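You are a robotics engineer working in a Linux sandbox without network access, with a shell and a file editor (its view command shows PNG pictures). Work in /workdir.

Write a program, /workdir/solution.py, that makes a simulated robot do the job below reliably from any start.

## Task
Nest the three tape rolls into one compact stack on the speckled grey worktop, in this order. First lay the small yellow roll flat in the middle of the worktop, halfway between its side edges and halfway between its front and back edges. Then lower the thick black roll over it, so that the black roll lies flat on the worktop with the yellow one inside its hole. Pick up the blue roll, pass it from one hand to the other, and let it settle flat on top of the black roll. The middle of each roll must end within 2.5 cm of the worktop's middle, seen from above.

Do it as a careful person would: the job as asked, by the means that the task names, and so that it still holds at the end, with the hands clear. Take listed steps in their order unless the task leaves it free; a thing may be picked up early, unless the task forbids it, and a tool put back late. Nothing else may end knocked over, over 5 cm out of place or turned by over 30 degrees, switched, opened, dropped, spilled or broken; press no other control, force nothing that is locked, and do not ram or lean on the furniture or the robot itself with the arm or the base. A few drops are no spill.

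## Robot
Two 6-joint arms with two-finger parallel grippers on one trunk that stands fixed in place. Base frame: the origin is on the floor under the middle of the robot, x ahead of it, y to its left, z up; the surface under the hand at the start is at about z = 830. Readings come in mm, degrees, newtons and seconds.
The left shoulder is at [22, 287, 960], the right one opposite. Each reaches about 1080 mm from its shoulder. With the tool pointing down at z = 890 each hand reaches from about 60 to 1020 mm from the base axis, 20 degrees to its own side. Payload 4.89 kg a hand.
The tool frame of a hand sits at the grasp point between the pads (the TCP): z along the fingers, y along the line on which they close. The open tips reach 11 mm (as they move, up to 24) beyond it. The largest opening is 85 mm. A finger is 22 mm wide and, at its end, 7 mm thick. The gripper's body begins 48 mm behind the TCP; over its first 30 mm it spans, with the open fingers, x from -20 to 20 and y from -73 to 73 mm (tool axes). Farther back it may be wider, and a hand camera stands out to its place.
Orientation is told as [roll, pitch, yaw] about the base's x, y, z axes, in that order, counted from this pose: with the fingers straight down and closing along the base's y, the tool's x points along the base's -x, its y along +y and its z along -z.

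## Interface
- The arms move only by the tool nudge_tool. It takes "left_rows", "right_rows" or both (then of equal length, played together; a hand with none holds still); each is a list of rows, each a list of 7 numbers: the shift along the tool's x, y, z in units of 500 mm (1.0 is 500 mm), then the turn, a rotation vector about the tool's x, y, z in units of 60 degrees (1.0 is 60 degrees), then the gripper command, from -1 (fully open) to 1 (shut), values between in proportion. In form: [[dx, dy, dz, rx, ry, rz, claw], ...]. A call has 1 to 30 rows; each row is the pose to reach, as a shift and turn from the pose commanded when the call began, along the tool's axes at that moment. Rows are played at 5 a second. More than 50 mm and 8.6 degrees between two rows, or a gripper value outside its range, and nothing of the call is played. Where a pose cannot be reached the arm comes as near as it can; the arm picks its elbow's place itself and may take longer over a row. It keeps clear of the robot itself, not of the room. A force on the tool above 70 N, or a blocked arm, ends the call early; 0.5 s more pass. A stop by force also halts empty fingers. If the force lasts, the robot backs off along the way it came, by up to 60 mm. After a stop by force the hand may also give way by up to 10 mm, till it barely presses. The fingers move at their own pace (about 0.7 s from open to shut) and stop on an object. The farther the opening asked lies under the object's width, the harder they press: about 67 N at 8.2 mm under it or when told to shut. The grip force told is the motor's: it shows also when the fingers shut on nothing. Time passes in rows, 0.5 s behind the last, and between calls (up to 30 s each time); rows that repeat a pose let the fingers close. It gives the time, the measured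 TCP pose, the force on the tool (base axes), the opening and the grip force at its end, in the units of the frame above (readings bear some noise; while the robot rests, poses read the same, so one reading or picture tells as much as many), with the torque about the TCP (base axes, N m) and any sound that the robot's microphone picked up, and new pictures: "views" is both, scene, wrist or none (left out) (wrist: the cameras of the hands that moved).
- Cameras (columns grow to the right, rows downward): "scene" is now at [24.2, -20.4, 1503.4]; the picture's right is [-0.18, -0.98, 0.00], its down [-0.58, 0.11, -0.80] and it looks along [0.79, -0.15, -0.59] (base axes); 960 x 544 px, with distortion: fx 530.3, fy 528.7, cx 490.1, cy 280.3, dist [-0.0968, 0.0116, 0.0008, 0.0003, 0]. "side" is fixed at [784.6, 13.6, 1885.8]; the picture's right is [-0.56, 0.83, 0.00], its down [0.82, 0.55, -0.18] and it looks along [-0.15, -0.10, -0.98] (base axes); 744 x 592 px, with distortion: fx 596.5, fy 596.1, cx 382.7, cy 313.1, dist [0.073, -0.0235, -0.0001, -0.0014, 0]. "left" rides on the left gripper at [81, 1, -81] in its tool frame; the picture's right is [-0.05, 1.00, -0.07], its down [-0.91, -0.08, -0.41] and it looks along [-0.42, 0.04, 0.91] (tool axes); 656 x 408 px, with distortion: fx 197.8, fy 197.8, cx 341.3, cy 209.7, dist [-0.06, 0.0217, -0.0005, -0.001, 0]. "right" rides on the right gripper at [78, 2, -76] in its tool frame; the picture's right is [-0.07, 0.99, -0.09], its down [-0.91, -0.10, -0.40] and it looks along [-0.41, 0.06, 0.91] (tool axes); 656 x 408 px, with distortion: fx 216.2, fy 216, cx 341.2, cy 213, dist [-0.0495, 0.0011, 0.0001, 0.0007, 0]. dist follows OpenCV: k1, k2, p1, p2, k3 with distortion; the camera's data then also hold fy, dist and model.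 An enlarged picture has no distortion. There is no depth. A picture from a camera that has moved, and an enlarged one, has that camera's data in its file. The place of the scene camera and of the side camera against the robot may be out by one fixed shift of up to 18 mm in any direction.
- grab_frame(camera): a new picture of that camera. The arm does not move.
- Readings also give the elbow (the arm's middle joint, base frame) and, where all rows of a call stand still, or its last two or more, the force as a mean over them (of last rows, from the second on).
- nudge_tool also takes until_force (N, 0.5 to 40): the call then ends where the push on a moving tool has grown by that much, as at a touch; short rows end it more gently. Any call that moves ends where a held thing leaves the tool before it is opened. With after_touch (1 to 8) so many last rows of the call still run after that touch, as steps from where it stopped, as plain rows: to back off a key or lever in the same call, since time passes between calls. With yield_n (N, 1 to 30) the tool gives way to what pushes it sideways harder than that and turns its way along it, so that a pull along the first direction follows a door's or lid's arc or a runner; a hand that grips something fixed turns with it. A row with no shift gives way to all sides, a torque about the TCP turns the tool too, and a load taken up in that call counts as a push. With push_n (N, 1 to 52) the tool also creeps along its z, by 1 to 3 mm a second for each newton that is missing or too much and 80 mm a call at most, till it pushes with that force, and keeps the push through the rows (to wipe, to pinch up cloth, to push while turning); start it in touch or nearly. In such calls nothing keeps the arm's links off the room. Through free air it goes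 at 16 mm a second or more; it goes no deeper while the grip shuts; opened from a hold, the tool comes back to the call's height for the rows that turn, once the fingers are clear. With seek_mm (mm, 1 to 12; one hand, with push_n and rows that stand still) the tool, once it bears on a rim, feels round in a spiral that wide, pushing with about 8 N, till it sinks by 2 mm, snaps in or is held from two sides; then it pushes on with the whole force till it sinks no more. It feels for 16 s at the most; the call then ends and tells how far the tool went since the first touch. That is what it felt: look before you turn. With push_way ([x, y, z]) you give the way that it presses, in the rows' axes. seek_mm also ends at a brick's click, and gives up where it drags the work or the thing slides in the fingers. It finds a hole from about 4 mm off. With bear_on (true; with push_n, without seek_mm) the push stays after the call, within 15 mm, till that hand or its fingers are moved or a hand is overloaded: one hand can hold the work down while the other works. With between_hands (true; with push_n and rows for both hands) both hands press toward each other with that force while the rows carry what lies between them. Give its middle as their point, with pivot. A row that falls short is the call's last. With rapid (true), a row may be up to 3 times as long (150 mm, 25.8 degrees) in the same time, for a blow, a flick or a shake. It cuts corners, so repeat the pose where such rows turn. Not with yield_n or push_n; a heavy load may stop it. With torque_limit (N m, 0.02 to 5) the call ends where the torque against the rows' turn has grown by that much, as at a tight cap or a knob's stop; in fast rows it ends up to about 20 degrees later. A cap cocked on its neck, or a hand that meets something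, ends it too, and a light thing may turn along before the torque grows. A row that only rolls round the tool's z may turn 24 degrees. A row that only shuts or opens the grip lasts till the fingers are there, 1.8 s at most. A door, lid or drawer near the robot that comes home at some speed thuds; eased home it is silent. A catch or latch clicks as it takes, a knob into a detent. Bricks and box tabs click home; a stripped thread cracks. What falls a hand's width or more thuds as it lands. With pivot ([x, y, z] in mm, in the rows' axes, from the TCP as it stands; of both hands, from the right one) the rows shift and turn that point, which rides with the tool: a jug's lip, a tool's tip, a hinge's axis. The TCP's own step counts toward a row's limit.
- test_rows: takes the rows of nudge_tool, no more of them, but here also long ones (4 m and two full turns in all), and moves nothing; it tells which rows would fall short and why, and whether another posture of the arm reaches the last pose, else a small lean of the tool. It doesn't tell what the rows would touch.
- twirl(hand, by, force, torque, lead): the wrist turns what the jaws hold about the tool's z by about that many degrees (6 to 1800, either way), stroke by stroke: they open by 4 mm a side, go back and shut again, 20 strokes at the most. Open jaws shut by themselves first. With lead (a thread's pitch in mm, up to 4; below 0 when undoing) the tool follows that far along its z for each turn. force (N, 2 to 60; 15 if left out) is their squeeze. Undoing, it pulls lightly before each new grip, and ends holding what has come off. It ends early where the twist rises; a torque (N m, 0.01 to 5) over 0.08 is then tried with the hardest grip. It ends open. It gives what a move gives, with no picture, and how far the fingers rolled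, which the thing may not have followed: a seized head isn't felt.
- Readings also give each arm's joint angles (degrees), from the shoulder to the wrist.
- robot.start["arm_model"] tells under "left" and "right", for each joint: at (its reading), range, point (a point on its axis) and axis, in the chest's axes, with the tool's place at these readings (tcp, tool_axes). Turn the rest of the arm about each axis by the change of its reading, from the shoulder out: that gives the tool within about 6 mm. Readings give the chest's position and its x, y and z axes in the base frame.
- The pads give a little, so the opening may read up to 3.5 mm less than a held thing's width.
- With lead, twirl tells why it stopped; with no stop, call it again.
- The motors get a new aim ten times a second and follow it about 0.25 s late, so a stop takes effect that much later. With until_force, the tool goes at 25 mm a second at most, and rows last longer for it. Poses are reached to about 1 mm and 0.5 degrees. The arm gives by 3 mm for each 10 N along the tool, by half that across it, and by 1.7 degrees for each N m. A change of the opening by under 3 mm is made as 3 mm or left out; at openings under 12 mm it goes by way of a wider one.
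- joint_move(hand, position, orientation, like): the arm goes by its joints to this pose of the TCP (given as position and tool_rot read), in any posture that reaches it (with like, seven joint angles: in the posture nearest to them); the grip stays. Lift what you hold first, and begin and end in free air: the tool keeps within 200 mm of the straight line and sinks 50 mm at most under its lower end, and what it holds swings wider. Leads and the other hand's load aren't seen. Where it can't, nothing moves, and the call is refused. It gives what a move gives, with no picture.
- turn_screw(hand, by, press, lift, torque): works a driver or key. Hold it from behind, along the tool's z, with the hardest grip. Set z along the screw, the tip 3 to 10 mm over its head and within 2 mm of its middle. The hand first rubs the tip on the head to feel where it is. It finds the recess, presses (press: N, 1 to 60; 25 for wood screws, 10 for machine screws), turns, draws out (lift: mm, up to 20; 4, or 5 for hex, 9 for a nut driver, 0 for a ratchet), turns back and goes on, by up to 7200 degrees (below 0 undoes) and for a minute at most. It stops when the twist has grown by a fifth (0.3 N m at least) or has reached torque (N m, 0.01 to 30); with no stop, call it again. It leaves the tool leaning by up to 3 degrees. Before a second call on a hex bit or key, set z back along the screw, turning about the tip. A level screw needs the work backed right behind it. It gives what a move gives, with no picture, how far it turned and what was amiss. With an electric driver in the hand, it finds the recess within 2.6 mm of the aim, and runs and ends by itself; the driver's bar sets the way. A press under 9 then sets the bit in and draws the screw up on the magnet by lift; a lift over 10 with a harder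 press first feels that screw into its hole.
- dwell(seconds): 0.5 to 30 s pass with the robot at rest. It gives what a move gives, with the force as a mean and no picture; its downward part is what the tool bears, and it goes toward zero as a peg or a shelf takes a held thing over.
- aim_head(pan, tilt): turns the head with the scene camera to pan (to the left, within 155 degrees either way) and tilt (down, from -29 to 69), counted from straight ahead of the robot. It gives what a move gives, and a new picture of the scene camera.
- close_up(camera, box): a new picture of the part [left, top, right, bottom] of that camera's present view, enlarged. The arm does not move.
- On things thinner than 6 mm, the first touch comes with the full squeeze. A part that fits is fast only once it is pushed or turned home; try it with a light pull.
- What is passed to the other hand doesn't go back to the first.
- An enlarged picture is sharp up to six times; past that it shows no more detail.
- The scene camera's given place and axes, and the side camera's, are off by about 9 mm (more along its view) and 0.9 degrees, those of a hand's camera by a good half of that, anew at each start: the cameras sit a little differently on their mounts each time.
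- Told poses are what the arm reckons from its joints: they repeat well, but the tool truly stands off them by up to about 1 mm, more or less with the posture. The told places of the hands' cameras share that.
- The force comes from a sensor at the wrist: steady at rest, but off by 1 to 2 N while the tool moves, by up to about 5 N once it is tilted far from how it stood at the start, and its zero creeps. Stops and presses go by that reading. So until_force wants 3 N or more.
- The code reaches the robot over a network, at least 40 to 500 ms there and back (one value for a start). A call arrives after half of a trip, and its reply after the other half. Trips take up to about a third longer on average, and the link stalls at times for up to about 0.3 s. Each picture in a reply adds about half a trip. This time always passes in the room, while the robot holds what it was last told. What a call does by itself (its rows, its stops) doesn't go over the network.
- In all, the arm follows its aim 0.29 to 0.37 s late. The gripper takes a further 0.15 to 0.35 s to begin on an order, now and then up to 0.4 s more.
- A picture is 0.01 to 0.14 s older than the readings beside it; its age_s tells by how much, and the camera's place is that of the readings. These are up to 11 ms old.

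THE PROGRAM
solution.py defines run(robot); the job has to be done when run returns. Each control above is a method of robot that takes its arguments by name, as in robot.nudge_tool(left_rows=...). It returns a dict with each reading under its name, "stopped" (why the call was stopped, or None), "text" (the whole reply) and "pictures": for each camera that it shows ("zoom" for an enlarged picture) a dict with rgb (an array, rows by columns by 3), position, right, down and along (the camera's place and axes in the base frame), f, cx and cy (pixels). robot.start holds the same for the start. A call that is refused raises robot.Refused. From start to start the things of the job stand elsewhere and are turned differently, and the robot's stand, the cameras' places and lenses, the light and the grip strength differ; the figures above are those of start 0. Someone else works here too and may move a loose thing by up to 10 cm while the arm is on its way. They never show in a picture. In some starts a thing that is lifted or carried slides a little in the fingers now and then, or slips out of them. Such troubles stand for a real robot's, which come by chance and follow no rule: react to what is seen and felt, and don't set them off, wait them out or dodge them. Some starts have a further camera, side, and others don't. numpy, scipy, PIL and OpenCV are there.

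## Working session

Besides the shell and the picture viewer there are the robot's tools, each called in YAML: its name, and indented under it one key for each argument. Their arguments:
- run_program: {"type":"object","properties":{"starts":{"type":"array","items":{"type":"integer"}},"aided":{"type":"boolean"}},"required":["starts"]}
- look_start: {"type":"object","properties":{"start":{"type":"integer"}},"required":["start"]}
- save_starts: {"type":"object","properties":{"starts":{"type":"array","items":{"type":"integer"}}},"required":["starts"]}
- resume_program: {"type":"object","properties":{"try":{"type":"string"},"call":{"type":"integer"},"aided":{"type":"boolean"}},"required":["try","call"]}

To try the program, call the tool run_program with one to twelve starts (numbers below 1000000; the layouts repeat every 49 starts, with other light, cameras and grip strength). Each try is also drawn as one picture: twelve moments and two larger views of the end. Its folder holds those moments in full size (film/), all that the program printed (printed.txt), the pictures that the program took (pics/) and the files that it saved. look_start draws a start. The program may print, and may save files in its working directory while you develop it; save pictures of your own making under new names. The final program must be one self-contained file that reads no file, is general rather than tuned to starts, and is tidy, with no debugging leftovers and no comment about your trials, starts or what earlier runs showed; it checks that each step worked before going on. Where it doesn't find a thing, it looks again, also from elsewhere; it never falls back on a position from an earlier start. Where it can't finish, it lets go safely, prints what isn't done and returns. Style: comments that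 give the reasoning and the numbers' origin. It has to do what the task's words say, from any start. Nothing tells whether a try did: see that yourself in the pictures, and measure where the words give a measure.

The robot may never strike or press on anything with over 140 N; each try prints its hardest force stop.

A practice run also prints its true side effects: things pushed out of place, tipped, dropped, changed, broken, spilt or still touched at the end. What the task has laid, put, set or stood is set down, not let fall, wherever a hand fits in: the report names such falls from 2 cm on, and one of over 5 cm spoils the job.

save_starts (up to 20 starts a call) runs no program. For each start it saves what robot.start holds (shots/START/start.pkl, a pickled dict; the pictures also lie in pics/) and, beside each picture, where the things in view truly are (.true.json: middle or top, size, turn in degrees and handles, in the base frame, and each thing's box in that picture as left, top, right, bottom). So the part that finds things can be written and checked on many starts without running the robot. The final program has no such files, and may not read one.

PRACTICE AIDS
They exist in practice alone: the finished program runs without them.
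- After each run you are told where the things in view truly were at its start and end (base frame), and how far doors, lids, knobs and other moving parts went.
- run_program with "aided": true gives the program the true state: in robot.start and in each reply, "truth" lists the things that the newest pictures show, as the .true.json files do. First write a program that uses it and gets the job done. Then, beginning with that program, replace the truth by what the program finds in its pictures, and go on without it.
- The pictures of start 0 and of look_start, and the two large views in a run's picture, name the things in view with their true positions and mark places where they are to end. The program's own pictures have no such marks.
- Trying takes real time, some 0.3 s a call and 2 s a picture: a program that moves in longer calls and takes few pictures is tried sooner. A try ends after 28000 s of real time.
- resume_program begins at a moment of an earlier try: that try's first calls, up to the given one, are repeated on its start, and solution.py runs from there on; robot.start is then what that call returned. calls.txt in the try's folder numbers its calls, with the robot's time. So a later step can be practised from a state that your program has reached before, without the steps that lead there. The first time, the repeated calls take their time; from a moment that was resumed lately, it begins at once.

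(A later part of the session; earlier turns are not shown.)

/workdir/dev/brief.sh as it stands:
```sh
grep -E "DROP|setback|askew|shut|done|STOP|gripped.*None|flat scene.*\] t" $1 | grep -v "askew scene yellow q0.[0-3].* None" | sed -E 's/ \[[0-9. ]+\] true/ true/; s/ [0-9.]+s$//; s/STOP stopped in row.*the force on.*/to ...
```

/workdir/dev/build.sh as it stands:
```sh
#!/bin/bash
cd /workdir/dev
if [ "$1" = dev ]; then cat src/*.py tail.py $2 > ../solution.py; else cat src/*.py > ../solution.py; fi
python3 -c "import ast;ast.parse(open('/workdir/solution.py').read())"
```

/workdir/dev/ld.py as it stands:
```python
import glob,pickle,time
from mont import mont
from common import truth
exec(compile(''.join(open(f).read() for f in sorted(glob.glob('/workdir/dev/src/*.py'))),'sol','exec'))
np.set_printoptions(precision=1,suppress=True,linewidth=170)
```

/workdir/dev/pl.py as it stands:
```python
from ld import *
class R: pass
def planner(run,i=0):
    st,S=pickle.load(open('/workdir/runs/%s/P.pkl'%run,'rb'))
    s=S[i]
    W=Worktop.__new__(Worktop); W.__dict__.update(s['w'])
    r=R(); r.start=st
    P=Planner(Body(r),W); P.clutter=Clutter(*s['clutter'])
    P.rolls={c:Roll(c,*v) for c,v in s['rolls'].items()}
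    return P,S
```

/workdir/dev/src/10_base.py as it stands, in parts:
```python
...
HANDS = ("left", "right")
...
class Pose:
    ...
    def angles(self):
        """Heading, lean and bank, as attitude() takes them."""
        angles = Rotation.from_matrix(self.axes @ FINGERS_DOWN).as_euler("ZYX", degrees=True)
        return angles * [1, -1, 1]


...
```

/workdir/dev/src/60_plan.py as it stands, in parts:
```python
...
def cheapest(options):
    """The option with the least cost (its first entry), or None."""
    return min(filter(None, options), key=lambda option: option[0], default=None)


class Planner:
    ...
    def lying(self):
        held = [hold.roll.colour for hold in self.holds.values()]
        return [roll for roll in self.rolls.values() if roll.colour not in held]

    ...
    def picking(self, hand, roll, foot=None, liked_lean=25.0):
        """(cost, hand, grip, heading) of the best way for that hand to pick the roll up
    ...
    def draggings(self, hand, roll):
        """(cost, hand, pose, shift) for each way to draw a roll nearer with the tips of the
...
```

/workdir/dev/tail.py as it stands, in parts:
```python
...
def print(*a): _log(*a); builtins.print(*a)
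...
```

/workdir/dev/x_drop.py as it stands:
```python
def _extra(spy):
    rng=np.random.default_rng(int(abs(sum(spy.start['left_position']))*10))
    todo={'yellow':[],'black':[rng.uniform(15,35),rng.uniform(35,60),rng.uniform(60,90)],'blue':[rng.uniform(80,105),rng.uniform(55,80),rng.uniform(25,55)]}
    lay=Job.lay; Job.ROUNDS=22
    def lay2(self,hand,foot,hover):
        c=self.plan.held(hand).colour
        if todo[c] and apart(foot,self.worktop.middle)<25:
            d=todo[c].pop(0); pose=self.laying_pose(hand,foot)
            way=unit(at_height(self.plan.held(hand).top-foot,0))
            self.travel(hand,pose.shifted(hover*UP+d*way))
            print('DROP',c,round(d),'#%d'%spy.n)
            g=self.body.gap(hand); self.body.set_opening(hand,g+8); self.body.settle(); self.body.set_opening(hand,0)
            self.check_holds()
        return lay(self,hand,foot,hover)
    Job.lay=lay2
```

run_program:
  starts: [19,20,21,25,26,27,28,29,30,31,32,35]
  aided: true

```text
start 19: the program ran to its end; ended at 261 s after 158 calls; force stops 0; side effects: none; picture: runs/013_start19/film.png
truly, at the start (base frame, mm): insulating tape middle [641.0, -32.0, 940.0], turned -19.0 degrees; hobby chest worktop top [888.0, -36.0, 930.0], turned -135.0 degrees; duct tape middle [1028.0, 104.0, 956.0], turned 157.0 degrees; masking tape middle [715.0, -136.0, 943.0], turned -135.0 degrees; purple filament spool middle [608.0, -465.0, 986.0], turned -95.0 degrees
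truly, at the end (base frame, mm): insulating tape middle [887.0, -36.0, 940.0], turned -10.0 degrees; hobby chest worktop top [888.0, -36.0, 930.0], turned -135.0 degrees; duct tape middle [887.0, -37.0, 956.0], turned 167.0 degrees; masking tape middle [887.0, -37.0, 995.0], turned -178.0 degrees; green filament spool middle [478.0, -626.0, 986.0], turned -176.0 degrees; purple filament spool middle [608.0, -465.0, 986.0], turned -95.0 degrees; lid middle [303.0, -738.0, 1063.0], turned -135.0 degrees; silica bead jar middle [303.0, -738.0, 1015.0], turned -135.0 degrees
truly, parts that move: top hobby chest drawer slides from 0 (shut) to 477 (open) mm: 0 at the start, 0 to 0 on the way, 0 at the end; second hobby chest drawer slides from 0 (shut) to 477 (open) mm: 0 at the start, 0 to 0 on the way, 0 at the end
worktop: middle [887.4 -36.1 929.2], size [641. 619.]
done; off the middle by 1 mm (blue), 1 mm (black), 1 mm (yellow)

start 20: the program ran to its end; ended at 253 s after 157 calls; force stops 0; side effects: none; picture: runs/013_start20/film.png
truly, at the start (base frame, mm): insulating tape middle [703.0, -22.0, 898.0], turned -109.0 degrees; hobby chest worktop top [850.0, -209.0, 888.0], turned -142.0 degrees; duct tape middle [847.0, 14.0, 913.0], turned -146.0 degrees; masking tape middle [568.0, -136.0, 901.0], turned 126.0 degrees; purple filament spool middle [551.0, -592.0, 942.0], turned -46.0 degrees; paint brush middle [762.0, -408.0, 898.0], turned -112.0 degrees; mug middle [911.0, -367.0, 940.0], turned 0.0 degrees
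truly, at the end (base frame, mm): insulating tape middle [848.0, -211.0, 898.0], turned -125.0 degrees; hobby chest worktop top [850.0, -209.0, 888.0], turned -142.0 degrees; duct tape middle [848.0, -211.0, 913.0], turned -159.0 degrees; masking tape middle [846.0, -212.0, 951.0], turned -175.0 degrees; purple filament spool middle [551.0, -592.0, 942.0], turned -46.0 degrees; green filament spool middle [323.0, -740.0, 942.0], turned -167.0 degrees; lid middle [211.0, -808.0, 1016.0], turned -142.0 degrees; paint brush middle [762.0, -408.0, 898.0], turned -112.0 degrees; silica bead jar middle [211.0, -808.0, 970.0], turned -142.0 degrees
truly, parts that move: top hobby chest drawer slides from 0 (shut) to 457 (open) mm: 0 at the start, 0 to 0 on the way, 0 at the end; second hobby chest drawer slides from 0 (shut) to 457 (open) mm: 0 at the start, 0 to 0 on the way, 0 at the end; third hobby chest drawer slides from 0 (shut) to 457 (open) mm: 0 at the start, 0 to 0 on the way, 0 at the end
worktop: middle [ 848.4 -209.7  888.6], size [611. 591.]
done; off the middle by 4 mm (blue), 2 mm (black), 1 mm (yellow)

start 21: the program ran to its end; ended at 244 s after 152 calls; force stops 0; side effects: none; picture: runs/013_start21/film.png
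truly, at the start (base frame, mm): insulating tape middle [808.0, -70.0, 938.0], turned 114.0 degrees; hobby chest worktop top [861.0, -194.0, 928.0], turned -142.0 degrees; duct tape middle [943.0, 77.0, 954.0], turned -40.0 degrees; masking tape middle [603.0, -261.0, 942.0], turned 86.0 degrees; paint brush middle [807.0, -468.0, 938.0], turned -92.0 degrees; purple filament spool middle [544.0, -645.0, 984.0], turned -133.0 degrees
truly, at the end (base frame, mm): insulating tape middle [860.0, -194.0, 938.0], turned 106.0 degrees; hobby chest worktop top [861.0, -194.0, 928.0], turned -142.0 degrees; duct tape middle [859.0, -193.0, 954.0], turned -75.0 degrees; masking tape middle [858.0, -193.0, 993.0], turned -3.0 degrees; purple filament spool middle [544.0, -645.0, 984.0], turned -133.0 degrees; green filament spool middle [359.0, -732.0, 984.0], turned -152.0 degrees; lid middle [196.0, -820.0, 1061.0], turned -142.0 degrees
truly, parts that move: top hobby chest drawer slides from 0 (shut) to 476 (open) mm: 0 at the start, 0 to 0 on the way, 0 at the end; second hobby chest drawer slides from 0 (shut) to 476 (open) mm: 0 at the start, 0 to 0 on the way, 0 at the end
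worktop: middle [ 859.7 -192.7  928.3], size [638. 617.]
done; off the middle by 2 mm (blue), 1 mm (black), 1 mm (yellow)

start 25: the program ran to its end; ended at 269 s after 165 calls; force stops 0; side effects: none; picture: runs/013_start25/film.png
truly, at the start (base frame, mm): insulating tape middle [661.0, -114.0, 919.0], turned -5.0 degrees; hobby chest worktop top [912.0, -227.0, 909.0], turned -141.0 degrees; duct tape middle [852.0, -29.0, 934.0], turned -131.0 degrees; masking tape middle [728.0, -253.0, 922.0], turned 130.0 degrees; purple filament spool middle [551.0, -578.0, 964.0], turned -40.0 degrees
truly, at the end (base frame, mm): insulating tape middle [910.0, -227.0, 919.0], turned -20.0 degrees; hobby chest worktop top [912.0, -227.0, 909.0], turned -141.0 degrees; duct tape middle [909.0, -227.0, 934.0], turned -141.0 degrees; masking tape middle [909.0, -227.0, 973.0], turned 48.0 degrees; purple filament spool middle [551.0, -578.0, 964.0], turned -40.0 degrees; green filament spool middle [392.0, -758.0, 964.0], turned 160.0 degrees
truly, parts that move: top hobby chest drawer slides from 0 (shut) to 467 (open) mm: 0 at the start, 0 to 0 on the way, 0 at the end; second hobby chest drawer slides from 0 (shut) to 467 (open) mm: 0 at the start, 0 to 0 on the way, 0 at the end; third hobby chest drawer slides from 0 (shut) to 467 (open) mm: 0 at the start, 0 to 0 on the way, 0 at the end
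worktop: middle [ 910.5 -226.9  909.5], size [627. 606.]
setback: the black roll is no longer where it was
done; off the middle by 1 mm (blue), 1 mm (black), 0 mm (yellow)

start 26: the program ran to its end; ended at 315 s after 178 calls; force stops 0; side effects: none; picture: runs/013_start26/film.png
truly, at the start (base frame, mm): insulating tape middle [950.0, -37.0, 908.0], turned 147.0 degrees; hobby chest worktop top [925.0, -147.0, 898.0], turned -140.0 degrees; duct tape middle [1017.0, 134.0, 923.0], turned -43.0 degrees; masking tape middle [725.0, -220.0, 911.0], turned 8.0 degrees; purple filament spool middle [586.0, -590.0, 952.0], turned -40.0 degrees; paint brush middle [920.0, -410.0, 907.0], turned -96.0 degrees
truly, at the end (base frame, mm): insulating tape middle [925.0, -147.0, 908.0], turned 141.0 degrees; hobby chest worktop top [925.0, -147.0, 898.0], turned -140.0 degrees; duct tape middle [924.0, -147.0, 923.0], turned -82.0 degrees; masking tape middle [924.0, -148.0, 960.0], turned -84.0 degrees; purple filament spool middle [586.0, -590.0, 952.0], turned -40.0 degrees; lid middle [306.0, -764.0, 1025.0], turned -140.0 degrees; green filament spool middle [478.0, -732.0, 952.0], turned -123.0 degrees; silica bead jar middle [306.0, -764.0, 979.0], turned -140.0 degrees
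truly, parts that move: top hobby chest drawer slides from 0 (shut) to 456 (open) mm: 0 at the start, 0 to 0 on the way, 0 at the end; second hobby chest drawer slides from 0 (shut) to 456 (open) mm: 0 at the start, 0 to 0 on the way, 0 at the end; third hobby chest drawer slides from 0 (shut) to 456 (open) mm: 0 at the start, 0 to 0 on the way, 0 at the end
worktop: middle [ 924.3 -147.3  898.5], size [612. 591.]
setback: the black roll is no longer where it was
setback: the black roll has slipped from the fingers
done; off the middle by 1 mm (blue), 0 mm (black), 0 mm (yellow)

start 27: the program ran to its end; ended at 288 s after 147 calls; force stops 0; side effects: none; picture: runs/013_start27/film.png
truly, at the start (base frame, mm): insulating tape middle [829.0, -73.0, 860.0], turned 38.0 degrees; hobby chest worktop top [911.0, -121.0, 852.0], turned -140.0 degrees; duct tape middle [913.0, 91.0, 875.0], turned -25.0 degrees; masking tape middle [693.0, -220.0, 864.0], turned -146.0 degrees; purple filament spool middle [574.0, -483.0, 902.0], turned -28.0 degrees; green filament spool middle [437.0, -595.0, 902.0], turned -168.0 degrees
truly, at the end (base frame, mm): insulating tape middle [910.0, -120.0, 860.0], turned 34.0 degrees; hobby chest worktop top [911.0, -121.0, 852.0], turned -140.0 degrees; duct tape middle [910.0, -120.0, 875.0], turned -45.0 degrees; masking tape middle [910.0, -120.0, 910.0], turned 126.0 degrees; green filament spool middle [437.0, -595.0, 902.0], turned -168.0 degrees; purple filament spool middle [574.0, -483.0, 902.0], turned -28.0 degrees; lid middle [327.0, -708.0, 972.0], turned -140.0 degrees; silica bead jar middle [327.0, -708.0, 928.0], turned -140.0 degrees
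truly, parts that move: top hobby chest drawer slides from 0 (shut) to 432 (open) mm: 0 at the start, 0 to 0 on the way, 0 at the end; second hobby chest drawer slides from 0 (shut) to 432 (open) mm: 0 at the start, 0 to 0 on the way, 0 at the end; third hobby chest drawer slides from 0 (shut) to 432 (open) mm: 0 at the start, 0 to 0 on the way, 0 at the end
worktop: middle [ 909.9 -119.9  851.1], size [581. 561.]
done; off the middle by 0 mm (blue), 0 mm (black), 0 mm (yellow)

start 28: the program ran to its end; ended at 240 s after 145 calls; force stops 0; side effects: none; picture: runs/013_start28/film.png
truly, at the start (base frame, mm): insulating tape middle [744.0, -85.0, 928.0], turned -157.0 degrees; hobby chest worktop top [924.0, 34.0, 919.0], turned -131.0 degrees; duct tape middle [803.0, 122.0, 944.0], turned -137.0 degrees; masking tape middle [597.0, -18.0, 932.0], turned -163.0 degrees
truly, at the end (base frame, mm): insulating tape middle [922.0, 34.0, 928.0], turned -137.0 degrees; hobby chest worktop top [924.0, 34.0, 919.0], turned -131.0 degrees; duct tape middle [922.0, 34.0, 944.0], turned -139.0 degrees; masking tape middle [922.0, 33.0, 983.0], turned 125.0 degrees; lid middle [418.0, -728.0, 1050.0], turned 175.0 degrees; green filament spool middle [590.0, -588.0, 974.0], turned 167.0 degrees; silica bead jar middle [418.0, -728.0, 1002.0], turned 175.0 degrees; purple filament spool middle [728.0, -441.0, 974.0], turned -125.0 degrees; white desiccant cup middle [284.0, -810.0, 989.0], turned -131.0 degrees
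truly, parts that move: top hobby chest drawer slides from 0 (shut) to 470 (open) mm: 0 at the start, 0 to 0 on the way, 0 at the end; second hobby chest drawer slides from 0 (shut) to 470 (open) mm: 0 at the start, 0 to 0 on the way, 0 at the end
worktop: middle [922.1  33.8 918.6], size [631. 610.]
done; off the middle by 1 mm (blue), 1 mm (black), 1 mm (yellow)

start 29: the program ran to its end; ended at 339 s after 171 calls; force stops 0; side effects: none; picture: runs/013_start29/film.png
truly, at the start (base frame, mm): insulating tape middle [838.0, 188.0, 837.0], turned -148.0 degrees; hobby chest worktop top [899.0, -77.0, 828.0], turned -131.0 degrees; duct tape middle [944.0, 79.0, 851.0], turned -73.0 degrees; masking tape middle [700.0, -103.0, 840.0], turned -120.0 degrees; purple filament spool middle [666.0, -491.0, 877.0], turned -71.0 degrees
truly, at the end (base frame, mm): insulating tape middle [897.0, -77.0, 837.0], turned -167.0 degrees; hobby chest worktop top [899.0, -77.0, 828.0], turned -131.0 degrees; duct tape middle [897.0, -76.0, 851.0], turned -122.0 degrees; masking tape middle [896.0, -76.0, 885.0], turned 169.0 degrees; green filament spool middle [547.0, -626.0, 877.0], turned -141.0 degrees; lid middle [419.0, -728.0, 946.0], turned -131.0 degrees; silica bead jar middle [419.0, -728.0, 903.0], turned -131.0 degrees; purple filament spool middle [666.0, -491.0, 877.0], turned -71.0 degrees; white desiccant cup middle [318.0, -828.0, 893.0], turned -131.0 degrees
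truly, parts that move: top hobby chest drawer slides from 0 (shut) to 422 (open) mm: 0 at the start, 0 to 0 on the way, 0 at the end; second hobby chest drawer slides from 0 (shut) to 422 (open) mm: 0 at the start, 0 to 0 on the way, 0 at the end; third hobby chest drawer slides from 0 (shut) to 422 (open) mm: 0 at the start, 0 to 0 on the way, 0 at the end
worktop: middle [897.5 -77.5 827.3], size [565. 546.]
done; off the middle by 2 mm (blue), 2 mm (black), 1 mm (yellow)

start 30: the program ran to its end; ended at 250 s after 151 calls; force stops 0; side effects: none; picture: runs/013_start30/film.png
truly, at the start (base frame, mm): insulating tape middle [702.0, 59.0, 929.0], turned -119.0 degrees; hobby chest worktop top [896.0, -76.0, 919.0], turned -136.0 degrees; duct tape middle [911.0, 275.0, 944.0], turned 20.0 degrees; masking tape middle [641.0, -82.0, 932.0], turned -75.0 degrees; purple filament spool middle [573.0, -520.0, 974.0], turned -131.0 degrees; paint brush middle [912.0, -329.0, 928.0], turned -63.0 degrees
truly, at the end (base frame, mm): insulating tape middle [892.0, -78.0, 929.0], turned -134.0 degrees; hobby chest worktop top [896.0, -76.0, 919.0], turned -136.0 degrees; duct tape middle [892.0, -78.0, 944.0], turned -3.0 degrees; masking tape middle [892.0, -79.0, 983.0], turned -149.0 degrees; purple filament spool middle [573.0, -520.0, 974.0], turned -131.0 degrees; green filament spool middle [431.0, -711.0, 974.0], turned -128.0 degrees; lid middle [301.0, -752.0, 1050.0], turned -136.0 degrees; silica bead jar middle [301.0, -752.0, 1002.0], turned -136.0 degrees
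truly, parts that move: top hobby chest drawer slides from 0 (shut) to 470 (open) mm: 0 at the start, 0 to 0 on the way, 0 at the end; second hobby chest drawer slides from 0 (shut) to 470 (open) mm: 0 at the start, 0 to 0 on the way, 0 at the end; third hobby chest drawer slides from 0 (shut) to 470 (open) mm: 0 at the start, 0 to 0 on the way, 0 at the end
worktop: middle [893.7 -76.9 918.6], size [624. 611.]
done; off the middle by 2 mm (blue), 1 mm (black), 1 mm (yellow)

start 31: the program ran to its end; ended at 298 s after 161 calls; force stops 0; side effects: none; picture: runs/013_start31/film.png
truly, at the start (base frame, mm): insulating tape middle [860.0, 20.0, 837.0], turned 122.0 degrees; hobby chest worktop top [941.0, -2.0, 827.0], turned -130.0 degrees; duct tape middle [918.0, 179.0, 850.0], turned -117.0 degrees; masking tape middle [732.0, -105.0, 839.0], turned 168.0 degrees; purple filament spool middle [768.0, -399.0, 876.0], turned -70.0 degrees
truly, at the end (base frame, mm): insulating tape middle [939.0, -3.0, 837.0], turned 147.0 degrees; hobby chest worktop top [941.0, -2.0, 827.0], turned -130.0 degrees; duct tape middle [939.0, -3.0, 850.0], turned -127.0 degrees; masking tape middle [938.0, -3.0, 885.0], turned -109.0 degrees; lid middle [479.0, -668.0, 945.0], turned -130.0 degrees; silica bead jar middle [479.0, -668.0, 902.0], turned -130.0 degrees; green filament spool middle [605.0, -562.0, 876.0], turned -140.0 degrees; white desiccant cup middle [381.0, -772.0, 889.0], turned -130.0 degrees; purple filament spool middle [768.0, -399.0, 876.0], turned -70.0 degrees
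truly, parts that move: top hobby chest drawer slides from 0 (shut) to 423 (open) mm: 0 at the start, 0 to 0 on the way, 0 at the end; second hobby chest drawer slides from 0 (shut) to 423 (open) mm: 0 at the start, 0 to 0 on the way, 0 at the end; third hobby chest drawer slides from 0 (shut) to 423 (open) mm: 0 at the start, 0 to 0 on the way, 0 at the end
worktop: middle [939.5  -3.1 826.3], size [566. 547.]
setback: the yellow roll is no longer where it was
done; off the middle by 2 mm (blue), 1 mm (black), 0 mm (yellow)

start 32: the program ran to its end; ended at 258 s after 149 calls; force stops 0; side effects: none; picture: runs/013_start32/film.png
truly, at the start (base frame, mm): insulating tape middle [981.0, -192.0, 831.0], turned -161.0 degrees; hobby chest worktop top [914.0, -120.0, 823.0], turned -135.0 degrees; duct tape middle [991.0, -2.0, 845.0], turned 43.0 degrees; masking tape middle [659.0, -171.0, 835.0], turned -44.0 degrees; purple filament spool middle [655.0, -513.0, 872.0], turned -75.0 degrees; paint brush middle [832.0, -338.0, 830.0], turned -84.0 degrees
truly, at the end (base frame, mm): insulating tape middle [912.0, -120.0, 831.0], turned -155.0 degrees; hobby chest worktop top [914.0, -120.0, 823.0], turned -135.0 degrees; duct tape middle [912.0, -120.0, 845.0], turned 16.0 degrees; masking tape middle [911.0, -120.0, 880.0], turned -130.0 degrees; lid middle [394.0, -731.0, 939.0], turned -135.0 degrees; green filament spool middle [528.0, -638.0, 872.0], turned -145.0 degrees; silica bead jar middle [394.0, -731.0, 897.0], turned -135.0 degrees; purple filament spool middle [655.0, -513.0, 872.0], turned -75.0 degrees; white desiccant cup middle [287.0, -823.0, 886.0], turned -135.0 degrees
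truly, parts that move: top hobby chest drawer slides from 0 (shut) to 418 (open) mm: 0 at the start, 0 to 0 on the way, 0 at the end; second hobby chest drawer slides from 0 (shut) to 418 (open) mm: 0 at the start, 0 to 0 on the way, 0 at the end; third hobby chest drawer slides from 0 (shut) to 418 (open) mm: 0 at the start, 0 to 0 on the way, 0 at the end
worktop: middle [ 911.9 -119.4  822.3], size [560. 542.]
done; off the middle by 2 mm (blue), 1 mm (black), 1 mm (yellow)

start 35: the program ran to its end; ended at 257 s after 155 calls; force stops 0; side effects: none; picture: runs/013_start35/film.png
truly, at the start (base frame, mm): insulating tape middle [808.0, 56.0, 831.0], turned -118.0 degrees; hobby chest worktop top [927.0, -123.0, 823.0], turned -138.0 degrees; duct tape middle [996.0, 67.0, 846.0], turned -135.0 degrees; masking tape middle [632.0, -119.0, 835.0], turned 130.0 degrees; purple filament spool middle [678.0, -549.0, 872.0], turned -87.0 degrees; paint brush middle [837.0, -370.0, 831.0], turned -61.0 degrees
truly, at the end (base frame, mm): insulating tape middle [926.0, -124.0, 831.0], turned -140.0 degrees; hobby chest worktop top [927.0, -123.0, 823.0], turned -138.0 degrees; duct tape middle [925.0, -124.0, 846.0], turned -160.0 degrees; masking tape middle [924.0, -123.0, 880.0], turned 53.0 degrees; lid middle [376.0, -724.0, 941.0], turned -138.0 degrees; silica bead jar middle [376.0, -724.0, 898.0], turned -138.0 degrees; green filament spool middle [547.0, -693.0, 872.0], turned -155.0 degrees; purple filament spool middle [678.0, -549.0, 872.0], turned -87.0 degrees
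truly, parts that move: top hobby chest drawer slides from 0 (shut) to 426 (open) mm: 0 at the start, 0 to 0 on the way, 0 at the end; second hobby chest drawer slides from 0 (shut) to 426 (open) mm: 0 at the start, 0 to 0 on the way, 0 at the end; third hobby chest drawer slides from 0 (shut) to 426 (open) mm: 0 at the start, 0 to 0 on the way, 0 at the end
worktop: middle [ 925.7 -123.5  822.1], size [571. 552.]
done; off the middle by 2 mm (blue), 1 mm (black), 1 mm (yellow)
```

View /workdir/runs/013_start26/film.png

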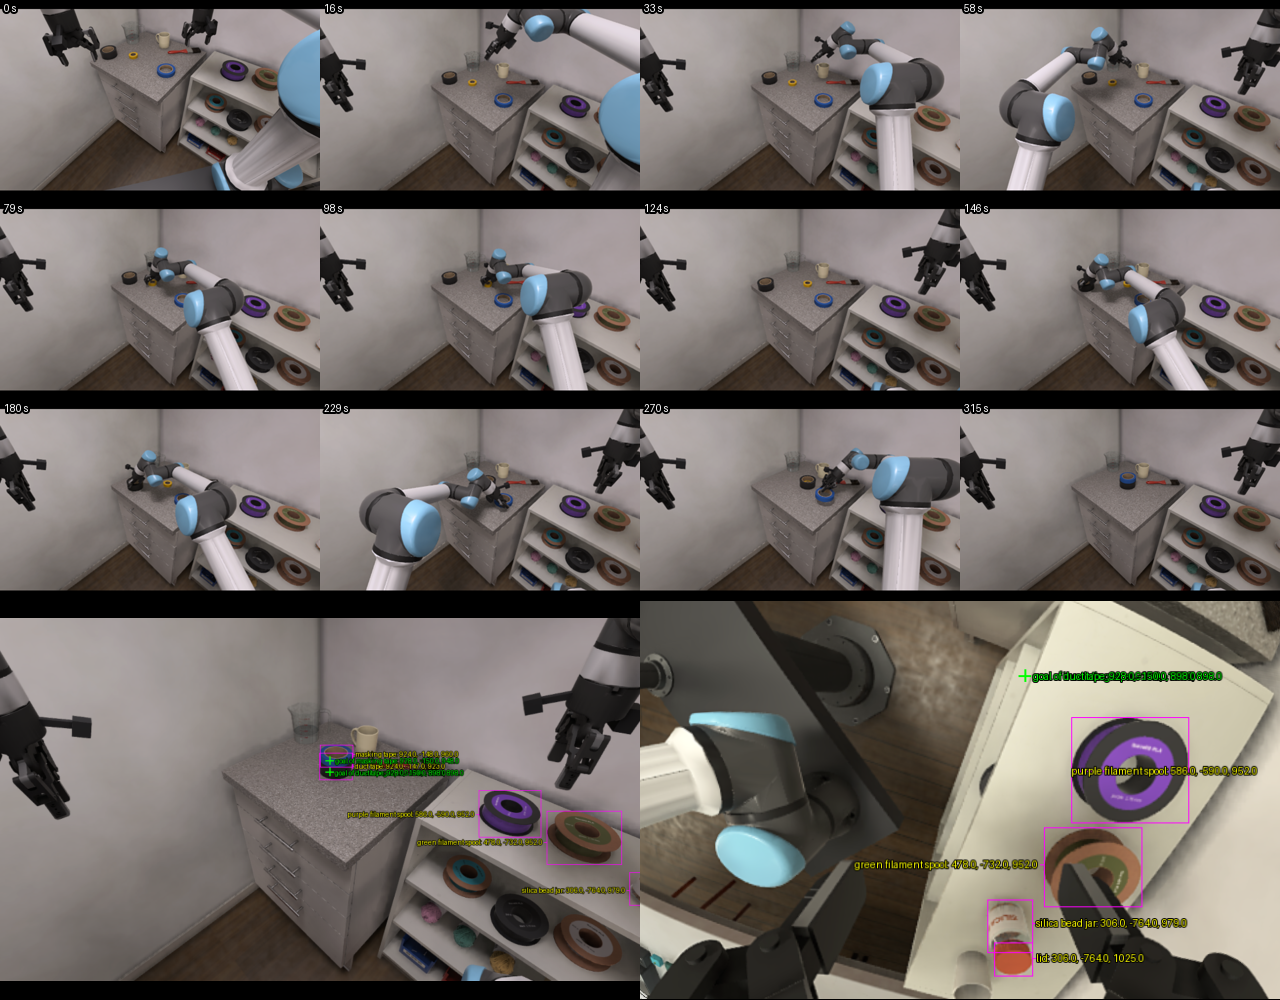

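```bash
cd /workdir/dev && ./brief.sh ../runs/013_start26/log.txt; grep -n -B8 -A6 "slipped" ../runs/013_start26/log.txt | cut -c1-200; cat > t31.py <<'EOF'
from pl import *
for run,c,p in (('009_start4','yellow',(905,-256)),('010_start81','yellow',(1053,-195))):
    P,S=planner(run,0)
    r=P.rolls[c].lying(np.array([*p,P.worktop.z])); P.rolls[c]=r
    print(run,{k:v.top.round() for k,v in P.rolls.items()},{k:t['centre'] for k,t in S[-1]['T'].items() if k in('mug','measuring jug','paint brush')})
    print([P.picking(h,r,None) for h in HANDS])
    d=cheapest(w for h in HANDS for w in P.draggings(h,r)); print(d and (d[0],d[1],d[2].angles(),d[3]))
EOF
python3 t31.py
```

```text
26-   picking left black 7.2 side 1 lean 40 depth 23 head -20 1.2s
27-   picking right black 5.7 side -1 lean 40 depth 23 head 59 1.0s
28-   #73 confirm right black q1.00 [927.7 155.4 923.1] t0.0 [58.8 42.1 49.2] true [928.0, 156.0, 923.0] t0 ERR [-0.3 -0.6  0.1] 0.0 0.0s
29-   #80 confirm right black q0.94 [927.5 155.7 923.1] t0.0 [58.7 42.  49.2] true [928.0, 156.0, 923.0] t0 ERR [-0.5 -0.3  0.1] 0.0 0.0s
30-   #81 shut right black gap 22.3 exp 24.0 [-1.6, -0.7, 0.2] [0.15, -0.23, -0.06]
31-   #85 gripped right black q0.99 [926.8 154.7 964.9] t0.2 [58.8 42.1 49.2] true [927.0, 155.0, 965.0] t0 ERR [-0.2 -0.3 -0.1] 0.2 0.0s
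32-   laying right [ 903.2 -106.5  950. ] [20.5 40.1  0.1] 0.0s
33-   #86 STOP stopped in row 7 (right hand): the held thing left the tool; the commanded pose is now the measured one [-0.1, 0.2, 0.0] [-1.0, -0.7, -0.7]
34:setback: the black roll has slipped from the fingers
35-   #90 confirm scene blue q1.00 [ 724.6 -220.   911.2] t0.0 [56.6 42.9 25.4] true [725.0, -220.0, 911.0] t0 ERR [-0.4  0.   0.2] 0.0 0.0s
36-   #90 confirm scene black q0.25 None true [930.0, 90.0, 923.0] t0 0.1s
37-   #90 flat scene black q1.00 [930.1  89.1 923.1] t0.0 [58.2 42.8 49.2] true [930.0, 90.0, 923.0] t0 ERR [ 0.1 -0.9  0.1] 0.0 0.2s
38-   #90 confirm scene yellow q1.00 [ 924.6 -147.9  908.2] t0.0 [30.6 22.  19.4] true [925.0, -147.0, 908.0] t0 ERR [-0.4 -0.9  0.2] 0.0 0.0s
39-   picking left black 6.2 side 1 lean 45 depth 23 head -61 1.3s
40-   picking right black 4.0 side -1 lean 35 depth 23 head 55 0.8s
009_start4 {'blue': array([ 642., -158.,  944.]), 'black': array([864., 229., 968.]), 'yellow': array([ 905., -256.,  939.])} {'paint brush': [863.0, -351.0, 928.0], 'mug': [1007.0, -246.0, 971.0], 'measuring jug': [1161.0, 11.0, 999.0]}
[None, None]
(np.float64(7.5550416867841115), 'right', array([14., 40., -0.]), array([-58.3,  47.2,   0. ]))
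010_start81 {'blue': array([ 660., -172.,  846.]), 'black': array([990.,  -2., 868.]), 'yellow': array([1053., -195.,  839.])} {'paint brush': [832.0, -338.0, 830.0], 'mug': [1031.0, -302.0, 868.0], 'measuring jug': [1170.0, -93.0, 891.0]}
[None, None]
(16.07971712188789, 'right', array([15.8, 40. , -0. ]), array([-59.7,  45.4,   0. ]))bash: ./brief.sh: Permission denied
```

```bash
cd /workdir/dev && chmod +x brief.sh && ./build.sh dev x_drop.py
```

```text
(no output)
```

run_program:
  starts: [20,21,33,34,36,6,10,19]
  aided: true

```text
start 20: the program ran to its end; ended at 84 s after 53 calls; force stops 0; side effects: insulating tape is still touched; picture: runs/014_start20/film.png
truly, at the start (base frame, mm): insulating tape middle [703.0, -22.0, 898.0], turned -109.0 degrees; hobby chest worktop top [850.0, -209.0, 888.0], turned -142.0 degrees; duct tape middle [847.0, 14.0, 913.0], turned -146.0 degrees; masking tape middle [568.0, -136.0, 901.0], turned 126.0 degrees; purple filament spool middle [551.0, -592.0, 942.0], turned -46.0 degrees; paint brush middle [762.0, -408.0, 898.0], turned -112.0 degrees; mug middle [911.0, -367.0, 940.0], turned 0.0 degrees
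truly, at the end (base frame, mm): insulating tape middle [702.0, -22.0, 939.0], turned -109.0 degrees; hobby chest worktop top [850.0, -209.0, 888.0], turned -142.0 degrees; duct tape middle [847.0, 14.0, 913.0], turned -146.0 degrees; masking tape middle [568.0, -136.0, 901.0], turned 126.0 degrees; top hobby chest drawer middle [808.0, -156.0, 760.0], slid to 0.0 (shut 0.0, open 457.0); second hobby chest drawer middle [808.0, -156.0, 620.0], slid to 0.0 (shut 0.0, open 457.0); mug middle [911.0, -367.0, 940.0], turned 0.0 degrees; paint brush middle [762.0, -408.0, 898.0], turned -112.0 degrees; measuring jug middle [1081.0, -195.0, 962.0], turned -98.0 degrees
truly, parts that move: top hobby chest drawer slides from 0 (shut) to 457 (open) mm: 0 at the start, 0 to 0 on the way, 0 at the end; second hobby chest drawer slides from 0 (shut) to 457 (open) mm: 0 at the start, 0 to 0 on the way, 0 at the end
worktop: middle [ 848.5 -209.4  888.9], size [611. 590.]
Traceback (most recent call last):
  File "solution.py", line 1847, in run
    try: Job(spy).run()
         ~~~~~~~~~~~~^^
  File "solution.py", line 1785, in run
    if not self.attempt(self.advance):
           ~~~~~~~~~~~~^^^^^^^^^^^^^^
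  File "solution.py", line 1764, in attempt
    step(*arguments)
    ~~~~^^^^^^^^^^^^
  File "solution.py", line 1781, in advance
    self.stack(self.open_steps[0])
    ~~~~~~~~~~^^^^^^^^^^^^^^^^^^^^
  File "solution.py", line 1664, in stack
    self.lay(hand, foot, hover, base)
    ~~~~~~~~^^^^^^^^^^^^^^^^^^^^^^^^^
TypeError: _extra.<locals>.lay2() takes 4 positional arguments but 5 were given

start 21: the program ran to its end; ended at 96 s after 58 calls; force stops 0; side effects: insulating tape is still touched; picture: runs/014_start21/film.png
truly, at the start (base frame, mm): insulating tape middle [808.0, -70.0, 938.0], turned 114.0 degrees; hobby chest worktop top [861.0, -194.0, 928.0], turned -142.0 degrees; duct tape middle [943.0, 77.0, 954.0], turned -40.0 degrees; masking tape middle [603.0, -261.0, 942.0], turned 86.0 degrees; paint brush middle [807.0, -468.0, 938.0], turned -92.0 degrees; purple filament spool middle [544.0, -645.0, 984.0], turned -133.0 degrees
truly, at the end (base frame, mm): insulating tape middle [746.0, -69.0, 980.0], turned 113.0 degrees; hobby chest worktop top [861.0, -194.0, 928.0], turned -142.0 degrees; duct tape middle [943.0, 77.0, 954.0], turned -40.0 degrees; masking tape middle [603.0, -261.0, 942.0], turned 86.0 degrees; top hobby chest drawer middle [817.0, -138.0, 794.0], slid to 0.0 (shut 0.0, open 476.0); mug middle [951.0, -280.0, 979.0], turned 29.0 degrees; second hobby chest drawer middle [817.0, -138.0, 649.0], slid to 0.0 (shut 0.0, open 476.0); measuring jug middle [1106.0, -199.0, 1011.0], turned -104.0 degrees; paint brush middle [807.0, -468.0, 938.0], turned -92.0 degrees
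truly, parts that move: top hobby chest drawer slides from 0 (shut) to 476 (open) mm: 0 at the start, 0 to 0 on the way, 0 at the end; second hobby chest drawer slides from 0 (shut) to 476 (open) mm: 0 at the start, 0 to 0 on the way, 0 at the end
worktop: middle [ 859.2 -193.2  927.9], size [638. 618.]
setback: the yellow roll is no longer where it was
Traceback (most recent call last):
  File "solution.py", line 1847, in run
    try: Job(spy).run()
         ~~~~~~~~~~~~^^
  File "solution.py", line 1785, in run
    if not self.attempt(self.advance):
           ~~~~~~~~~~~~^^^^^^^^^^^^^^
  File "solution.py", line 1764, in attempt
    step(*arguments)
    ~~~~^^^^^^^^^^^^
  File "solution.py", line 1781, in advance
    self.stack(self.open_steps[0])
    ~~~~~~~~~~^^^^^^^^^^^^^^^^^^^^
  File "solution.py", line 1664, in stack
    self.lay(hand, foot, hover, base)
    ~~~~~~~~^^^^^^^^^^^^^^^^^^^^^^^^^
TypeError: _extra.<locals>.lay2() takes 4 positional arguments but 5 were given

start 33: the program ran to its end; ended at 80 s after 51 calls; force stops 0; side effects: insulating tape is still touched; picture: runs/014_start33/film.png
truly, at the start (base frame, mm): insulating tape middle [917.0, -179.0, 857.0], turned 118.0 degrees; hobby chest worktop top [910.0, -87.0, 847.0], turned -133.0 degrees; duct tape middle [853.0, 112.0, 871.0], turned -130.0 degrees; masking tape middle [656.0, -46.0, 859.0], turned 77.0 degrees; purple filament spool middle [617.0, -473.0, 898.0], turned -63.0 degrees
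truly, at the end (base frame, mm): insulating tape middle [917.0, -178.0, 899.0], turned 119.0 degrees; hobby chest worktop top [910.0, -87.0, 847.0], turned -133.0 degrees; duct tape middle [853.0, 112.0, 871.0], turned -130.0 degrees; masking tape middle [656.0, -46.0, 859.0], turned 77.0 degrees; paint brush middle [883.0, -288.0, 855.0], turned -67.0 degrees; mug middle [1044.0, -184.0, 891.0], turned 107.0 degrees; top hobby chest drawer middle [863.0, -43.0, 726.0], slid to 0.0 (shut 0.0, open 432.0); measuring jug middle [1162.0, -57.0, 913.0], turned -83.0 degrees; second hobby chest drawer middle [863.0, -43.0, 594.0], slid to 0.0 (shut 0.0, open 432.0); purple filament spool middle [617.0, -473.0, 898.0], turned -63.0 degrees
truly, parts that move: top hobby chest drawer slides from 0 (shut) to 432 (open) mm: 0 at the start, 0 to 0 on the way, 0 at the end; second hobby chest drawer slides from 0 (shut) to 432 (open) mm: 0 at the start, 0 to 0 on the way, 0 at the end; third hobby chest drawer slides from 0 (shut) to 432 (open) mm: 0 at the start, 0 to 0 on the way, 0 at the end
worktop: middle [908.1 -87.1 847.1], size [578. 560.]
Traceback (most recent call last):
  File "solution.py", line 1847, in run
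    try: Job(spy).run()
         ~~~~~~~~~~~~^^
  File "solution.py", line 1785, in run
    if not self.attempt(self.advance):
           ~~~~~~~~~~~~^^^^^^^^^^^^^^
  File "solution.py", line 1764, in attempt
    step(*arguments)
    ~~~~^^^^^^^^^^^^
  File "solution.py", line 1781, in advance
    self.stack(self.open_steps[0])
    ~~~~~~~~~~^^^^^^^^^^^^^^^^^^^^
  File "solution.py", line 1664, in stack
    self.lay(hand, foot, hover, base)
    ~~~~~~~~^^^^^^^^^^^^^^^^^^^^^^^^^
TypeError: _extra.<locals>.lay2() takes 4 positional arguments but 5 were given

start 34: the program ran to its end; ended at 91 s after 53 calls; force stops 0; side effects: insulating tape is still touched; picture: runs/014_start34/film.png
truly, at the start (base frame, mm): insulating tape middle [691.0, 2.0, 943.0], turned 37.0 degrees; hobby chest worktop top [883.0, -125.0, 934.0], turned -137.0 degrees; duct tape middle [877.0, 70.0, 960.0], turned -144.0 degrees; masking tape middle [603.0, -132.0, 947.0], turned -38.0 degrees; purple filament spool middle [584.0, -517.0, 990.0], turned -71.0 degrees
truly, at the end (base frame, mm): insulating tape middle [691.0, 2.0, 986.0], turned 37.0 degrees; hobby chest worktop top [883.0, -125.0, 934.0], turned -137.0 degrees; duct tape middle [877.0, 70.0, 960.0], turned -144.0 degrees; masking tape middle [603.0, -132.0, 947.0], turned -38.0 degrees; top hobby chest drawer middle [835.0, -73.0, 798.0], slid to 0.0 (shut 0.0, open 480.0); mug middle [986.0, -200.0, 988.0], turned 76.0 degrees; second hobby chest drawer middle [835.0, -73.0, 652.0], slid to 0.0 (shut 0.0, open 480.0); paint brush middle [891.0, -380.0, 942.0], turned -66.0 degrees
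truly, parts that move: top hobby chest drawer slides from 0 (shut) to 480 (open) mm: 0 at the start, 0 to 0 on the way, 0 at the end; second hobby chest drawer slides from 0 (shut) to 480 (open) mm: 0 at the start, 0 to 0 on the way, 0 at the end
worktop: middle [ 880.1 -126.4  933.5], size [640. 624.]
Traceback (most recent call last):
  File "solution.py", line 1847, in run
    try: Job(spy).run()
         ~~~~~~~~~~~~^^
  File "solution.py", line 1785, in run
    if not self.attempt(self.advance):
           ~~~~~~~~~~~~^^^^^^^^^^^^^^
  File "solution.py", line 1764, in attempt
    step(*arguments)
    ~~~~^^^^^^^^^^^^
  File "solution.py", line 1781, in advance
    self.stack(self.open_steps[0])
    ~~~~~~~~~~^^^^^^^^^^^^^^^^^^^^
  File "solution.py", line 1664, in stack
    self.lay(hand, foot, hover, base)
    ~~~~~~~~^^^^^^^^^^^^^^^^^^^^^^^^^
TypeError: _extra.<locals>.lay2() takes 4 positional arguments but 5 were given

start 36: the program ran to its end; ended at 86 s after 51 calls; force stops 0; side effects: insulating tape is still touched; picture: runs/014_start36/film.png
truly, at the start (base frame, mm): insulating tape middle [666.0, -19.0, 921.0], turned -56.0 degrees; hobby chest worktop top [879.0, -115.0, 910.0], turned -135.0 degrees; duct tape middle [807.0, 137.0, 936.0], turned 156.0 degrees; masking tape middle [546.0, -142.0, 923.0], turned -109.0 degrees; purple filament spool middle [563.0, -567.0, 965.0], turned -64.0 degrees
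truly, at the end (base frame, mm): insulating tape middle [666.0, -19.0, 962.0], turned -56.0 degrees; hobby chest worktop top [879.0, -115.0, 910.0], turned -135.0 degrees; duct tape middle [807.0, 137.0, 936.0], turned 156.0 degrees; masking tape middle [597.0, -156.0, 923.0], turned -109.0 degrees; top hobby chest drawer middle [830.0, -66.0, 778.0], slid to 0.0 (shut 0.0, open 468.0); second hobby chest drawer middle [830.0, -66.0, 636.0], slid to 0.0 (shut 0.0, open 468.0); paint brush middle [811.0, -368.0, 920.0], turned -28.0 degrees; mug middle [1009.0, -234.0, 962.0], turned 106.0 degrees
truly, parts that move: top hobby chest drawer slides from 0 (shut) to 468 (open) mm: 0 at the start, 0 to 0 on the way, 0 at the end; second hobby chest drawer slides from 0 (shut) to 468 (open) mm: 0 at the start, 0 to 0 on the way, 0 at the end
worktop: middle [ 879.1 -114.4  909.9], size [628. 608.]
Traceback (most recent call last):
  File "solution.py", line 1847, in run
    try: Job(spy).run()
         ~~~~~~~~~~~~^^
  File "solution.py", line 1785, in run
    if not self.attempt(self.advance):
           ~~~~~~~~~~~~^^^^^^^^^^^^^^
  File "solution.py", line 1764, in attempt
    step(*arguments)
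    ~~~~^^^^^^^^^^^^
  File "solution.py", line 1781, in advance
    self.stack(self.open_steps[0])
    ~~~~~~~~~~^^^^^^^^^^^^^^^^^^^^
  File "solution.py", line 1664, in stack
    self.lay(hand, foot, hover, base)
    ~~~~~~~~^^^^^^^^^^^^^^^^^^^^^^^^^
TypeError: _extra.<locals>.lay2() takes 4 positional arguments but 5 were given

start 6: the program ran to its end; ended at 109 s after 54 calls; force stops 0; side effects: insulating tape is still touched; picture: runs/014_start6/film.png
truly, at the start (base frame, mm): insulating tape middle [841.0, -125.0, 865.0], turned 152.0 degrees; hobby chest worktop top [903.0, -201.0, 856.0], turned -139.0 degrees; duct tape middle [910.0, 55.0, 880.0], turned 78.0 degrees; masking tape middle [702.0, -223.0, 868.0], turned 145.0 degrees; purple filament spool middle [644.0, -613.0, 907.0], turned -51.0 degrees; paint brush middle [861.0, -463.0, 864.0], turned -91.0 degrees
truly, at the end (base frame, mm): insulating tape middle [841.0, -125.0, 907.0], turned 153.0 degrees; hobby chest worktop top [903.0, -201.0, 856.0], turned -139.0 degrees; duct tape middle [910.0, 55.0, 880.0], turned 78.0 degrees; masking tape middle [702.0, -223.0, 868.0], turned 145.0 degrees; top hobby chest drawer middle [861.0, -153.0, 734.0], slid to 0.0 (shut 0.0, open 434.0); measuring jug middle [1097.0, -188.0, 928.0], turned -77.0 degrees; mug middle [1050.0, -343.0, 904.0], turned 30.0 degrees; second hobby chest drawer middle [861.0, -153.0, 601.0], slid to 0.0 (shut 0.0, open 434.0); paint brush middle [861.0, -463.0, 864.0], turned -91.0 degrees
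truly, parts that move: top hobby chest drawer slides from 0 (shut) to 434 (open) mm: 0 at the start, 0 to 0 on the way, 0 at the end; second hobby chest drawer slides from 0 (shut) to 434 (open) mm: 0 at the start, 0 to 0 on the way, 0 at the end; third hobby chest drawer slides from 0 (shut) to 434 (open) mm: 0 at the start, 0 to 0 on the way, 0 at the end
worktop: middle [ 900.3 -201.9  855.9], size [580. 561.]
Traceback (most recent call last):
  File "solution.py", line 1847, in run
    try: Job(spy).run()
         ~~~~~~~~~~~~^^
  File "solution.py", line 1785, in run
    if not self.attempt(self.advance):
           ~~~~~~~~~~~~^^^^^^^^^^^^^^
  File "solution.py", line 1764, in attempt
    step(*arguments)
    ~~~~^^^^^^^^^^^^
  File "solution.py", line 1781, in advance
    self.stack(self.open_steps[0])
    ~~~~~~~~~~^^^^^^^^^^^^^^^^^^^^
  File "solution.py", line 1664, in stack
    self.lay(hand, foot, hover, base)
    ~~~~~~~~^^^^^^^^^^^^^^^^^^^^^^^^^
TypeError: _extra.<locals>.lay2() takes 4 positional arguments but 5 were given

start 10: the program ran to its end; ended at 97 s after 51 calls; force stops 0; side effects: insulating tape is still touched; picture: runs/014_start10/film.png
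truly, at the start (base frame, mm): insulating tape middle [715.0, 122.0, 934.0], turned -29.0 degrees; hobby chest worktop top [883.0, -40.0, 924.0], turned -133.0 degrees; duct tape middle [1041.0, 140.0, 949.0], turned 129.0 degrees; masking tape middle [613.0, 11.0, 937.0], turned 36.0 degrees
truly, at the end (base frame, mm): insulating tape middle [715.0, 122.0, 975.0], turned -29.0 degrees; hobby chest worktop top [883.0, -40.0, 924.0], turned -133.0 degrees; duct tape middle [1041.0, 140.0, 949.0], turned 129.0 degrees; masking tape middle [613.0, 11.0, 937.0], turned 36.0 degrees; top hobby chest drawer middle [832.0, 8.0, 791.0], slid to 0.0 (shut 0.0, open 471.0); green filament spool middle [474.0, -642.0, 979.0], turned -143.0 degrees; lid middle [328.0, -753.0, 1055.0], turned -133.0 degrees; purple filament spool middle [650.0, -466.0, 979.0], turned -34.0 degrees; second hobby chest drawer middle [832.0, 8.0, 647.0], slid to 0.0 (shut 0.0, open 471.0); silica bead jar middle [328.0, -753.0, 1008.0], turned -133.0 degrees
truly, parts that move: top hobby chest drawer slides from 0 (shut) to 471 (open) mm: 0 at the start, 0 to 0 on the way, 0 at the end; second hobby chest drawer slides from 0 (shut) to 471 (open) mm: 0 at the start, 0 to 0 on the way, 0 at the end
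worktop: middle [881.7 -40.3 923.2], size [631. 610.]
Traceback (most recent call last):
  File "solution.py", line 1847, in run
    try: Job(spy).run()
         ~~~~~~~~~~~~^^
  File "solution.py", line 1785, in run
    if not self.attempt(self.advance):
           ~~~~~~~~~~~~^^^^^^^^^^^^^^
  File "solution.py", line 1764, in attempt
    step(*arguments)
    ~~~~^^^^^^^^^^^^
  File "solution.py", line 1781, in advance
    self.stack(self.open_steps[0])
    ~~~~~~~~~~^^^^^^^^^^^^^^^^^^^^
  File "solution.py", line 1664, in stack
    self.lay(hand, foot, hover, base)
    ~~~~~~~~^^^^^^^^^^^^^^^^^^^^^^^^^
TypeError: _extra.<locals>.lay2() takes 4 positional arguments but 5 were given

start 19: the program ran to its end; ended at 84 s after 51 calls; force stops 0; side effects: insulating tape is still touched; picture: runs/014_start19/film.png
truly, at the start (base frame, mm): insulating tape middle [641.0, -32.0, 940.0], turned -19.0 degrees; hobby chest worktop top [888.0, -36.0, 930.0], turned -135.0 degrees; duct tape middle [1028.0, 104.0, 956.0], turned 157.0 degrees; masking tape middle [715.0, -136.0, 943.0], turned -135.0 degrees; purple filament spool middle [608.0, -465.0, 986.0], turned -95.0 degrees
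truly, at the end (base frame, mm): insulating tape middle [641.0, -33.0, 981.0], turned -19.0 degrees; hobby chest worktop top [888.0, -36.0, 930.0], turned -135.0 degrees; duct tape middle [1028.0, 104.0, 956.0], turned 157.0 degrees; masking tape middle [715.0, -136.0, 943.0], turned -135.0 degrees; top hobby chest drawer middle [838.0, 14.0, 796.0], slid to 0.0 (shut 0.0, open 477.0); paint brush middle [842.0, -242.0, 939.0], turned -102.0 degrees; green filament spool middle [478.0, -626.0, 986.0], turned -176.0 degrees; purple filament spool middle [608.0, -465.0, 986.0], turned -95.0 degrees; lid middle [303.0, -738.0, 1063.0], turned -135.0 degrees; silica bead jar middle [303.0, -738.0, 1015.0], turned -135.0 degrees; second hobby chest drawer middle [838.0, 14.0, 650.0], slid to 0.0 (shut 0.0, open 477.0); mug middle [1047.0, -154.0, 980.0], turned 31.0 degrees
truly, parts that move: top hobby chest drawer slides from 0 (shut) to 477 (open) mm: 0 at the start, 0 to 0 on the way, 0 at the end; second hobby chest drawer slides from 0 (shut) to 477 (open) mm: 0 at the start, 0 to 0 on the way, 0 at the end
worktop: middle [886.8 -36.1 929.5], size [640. 618.]
Traceback (most recent call last):
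  File "solution.py", line 1847, in run
    try: Job(spy).run()
         ~~~~~~~~~~~~^^
  File "solution.py", line 1785, in run
    if not self.attempt(self.advance):
           ~~~~~~~~~~~~^^^^^^^^^^^^^^
  File "solution.py", line 1764, in attempt
    step(*arguments)
    ~~~~^^^^^^^^^^^^
  File "solution.py", line 1781, in advance
    self.stack(self.open_steps[0])
    ~~~~~~~~~~^^^^^^^^^^^^^^^^^^^^
  File "solution.py", line 1664, in stack
    self.lay(hand, foot, hover, base)
    ~~~~~~~~^^^^^^^^^^^^^^^^^^^^^^^^^
TypeError: _extra.<locals>.lay2() takes 4 positional arguments but 5 were given
```

```bash
cd /workdir/dev && sed -i 's/def lay2(self,hand,foot,hover):/def lay2(self,hand,foot,hover,base=None):/; s/return lay(self,hand,foot,hover)/return lay(self,hand,foot,hover,base)/; s/d=todo\[c\].pop(0); pose=/d=todo[c].pop(0); foot=self.aim_at(hand,base,foot,hover); pose=/' x_drop.py && cat x_drop.py && ./build.sh dev x_drop.py
```

```text
def _extra(spy):
    rng=np.random.default_rng(int(abs(sum(spy.start['left_position']))*10))
    todo={'yellow':[],'black':[rng.uniform(15,35),rng.uniform(35,60),rng.uniform(60,90)],'blue':[rng.uniform(80,105),rng.uniform(55,80),rng.uniform(25,55)]}
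    lay=Job.lay; Job.ROUNDS=22
    def lay2(self,hand,foot,hover,base=None):
        c=self.plan.held(hand).colour
        if todo[c] and apart(foot,self.worktop.middle)<25:
            d=todo[c].pop(0); foot=self.aim_at(hand,base,foot,hover); pose=self.laying_pose(hand,foot)
            way=unit(at_height(self.plan.held(hand).top-foot,0))
            self.travel(hand,pose.shifted(hover*UP+d*way))
            print('DROP',c,round(d),'#%d'%spy.n)
            g=self.body.gap(hand); self.body.set_opening(hand,g+8); self.body.settle(); self.body.set_opening(hand,0)
            self.check_holds()
        return lay(self,hand,foot,hover,base)
    Job.lay=lay2
```

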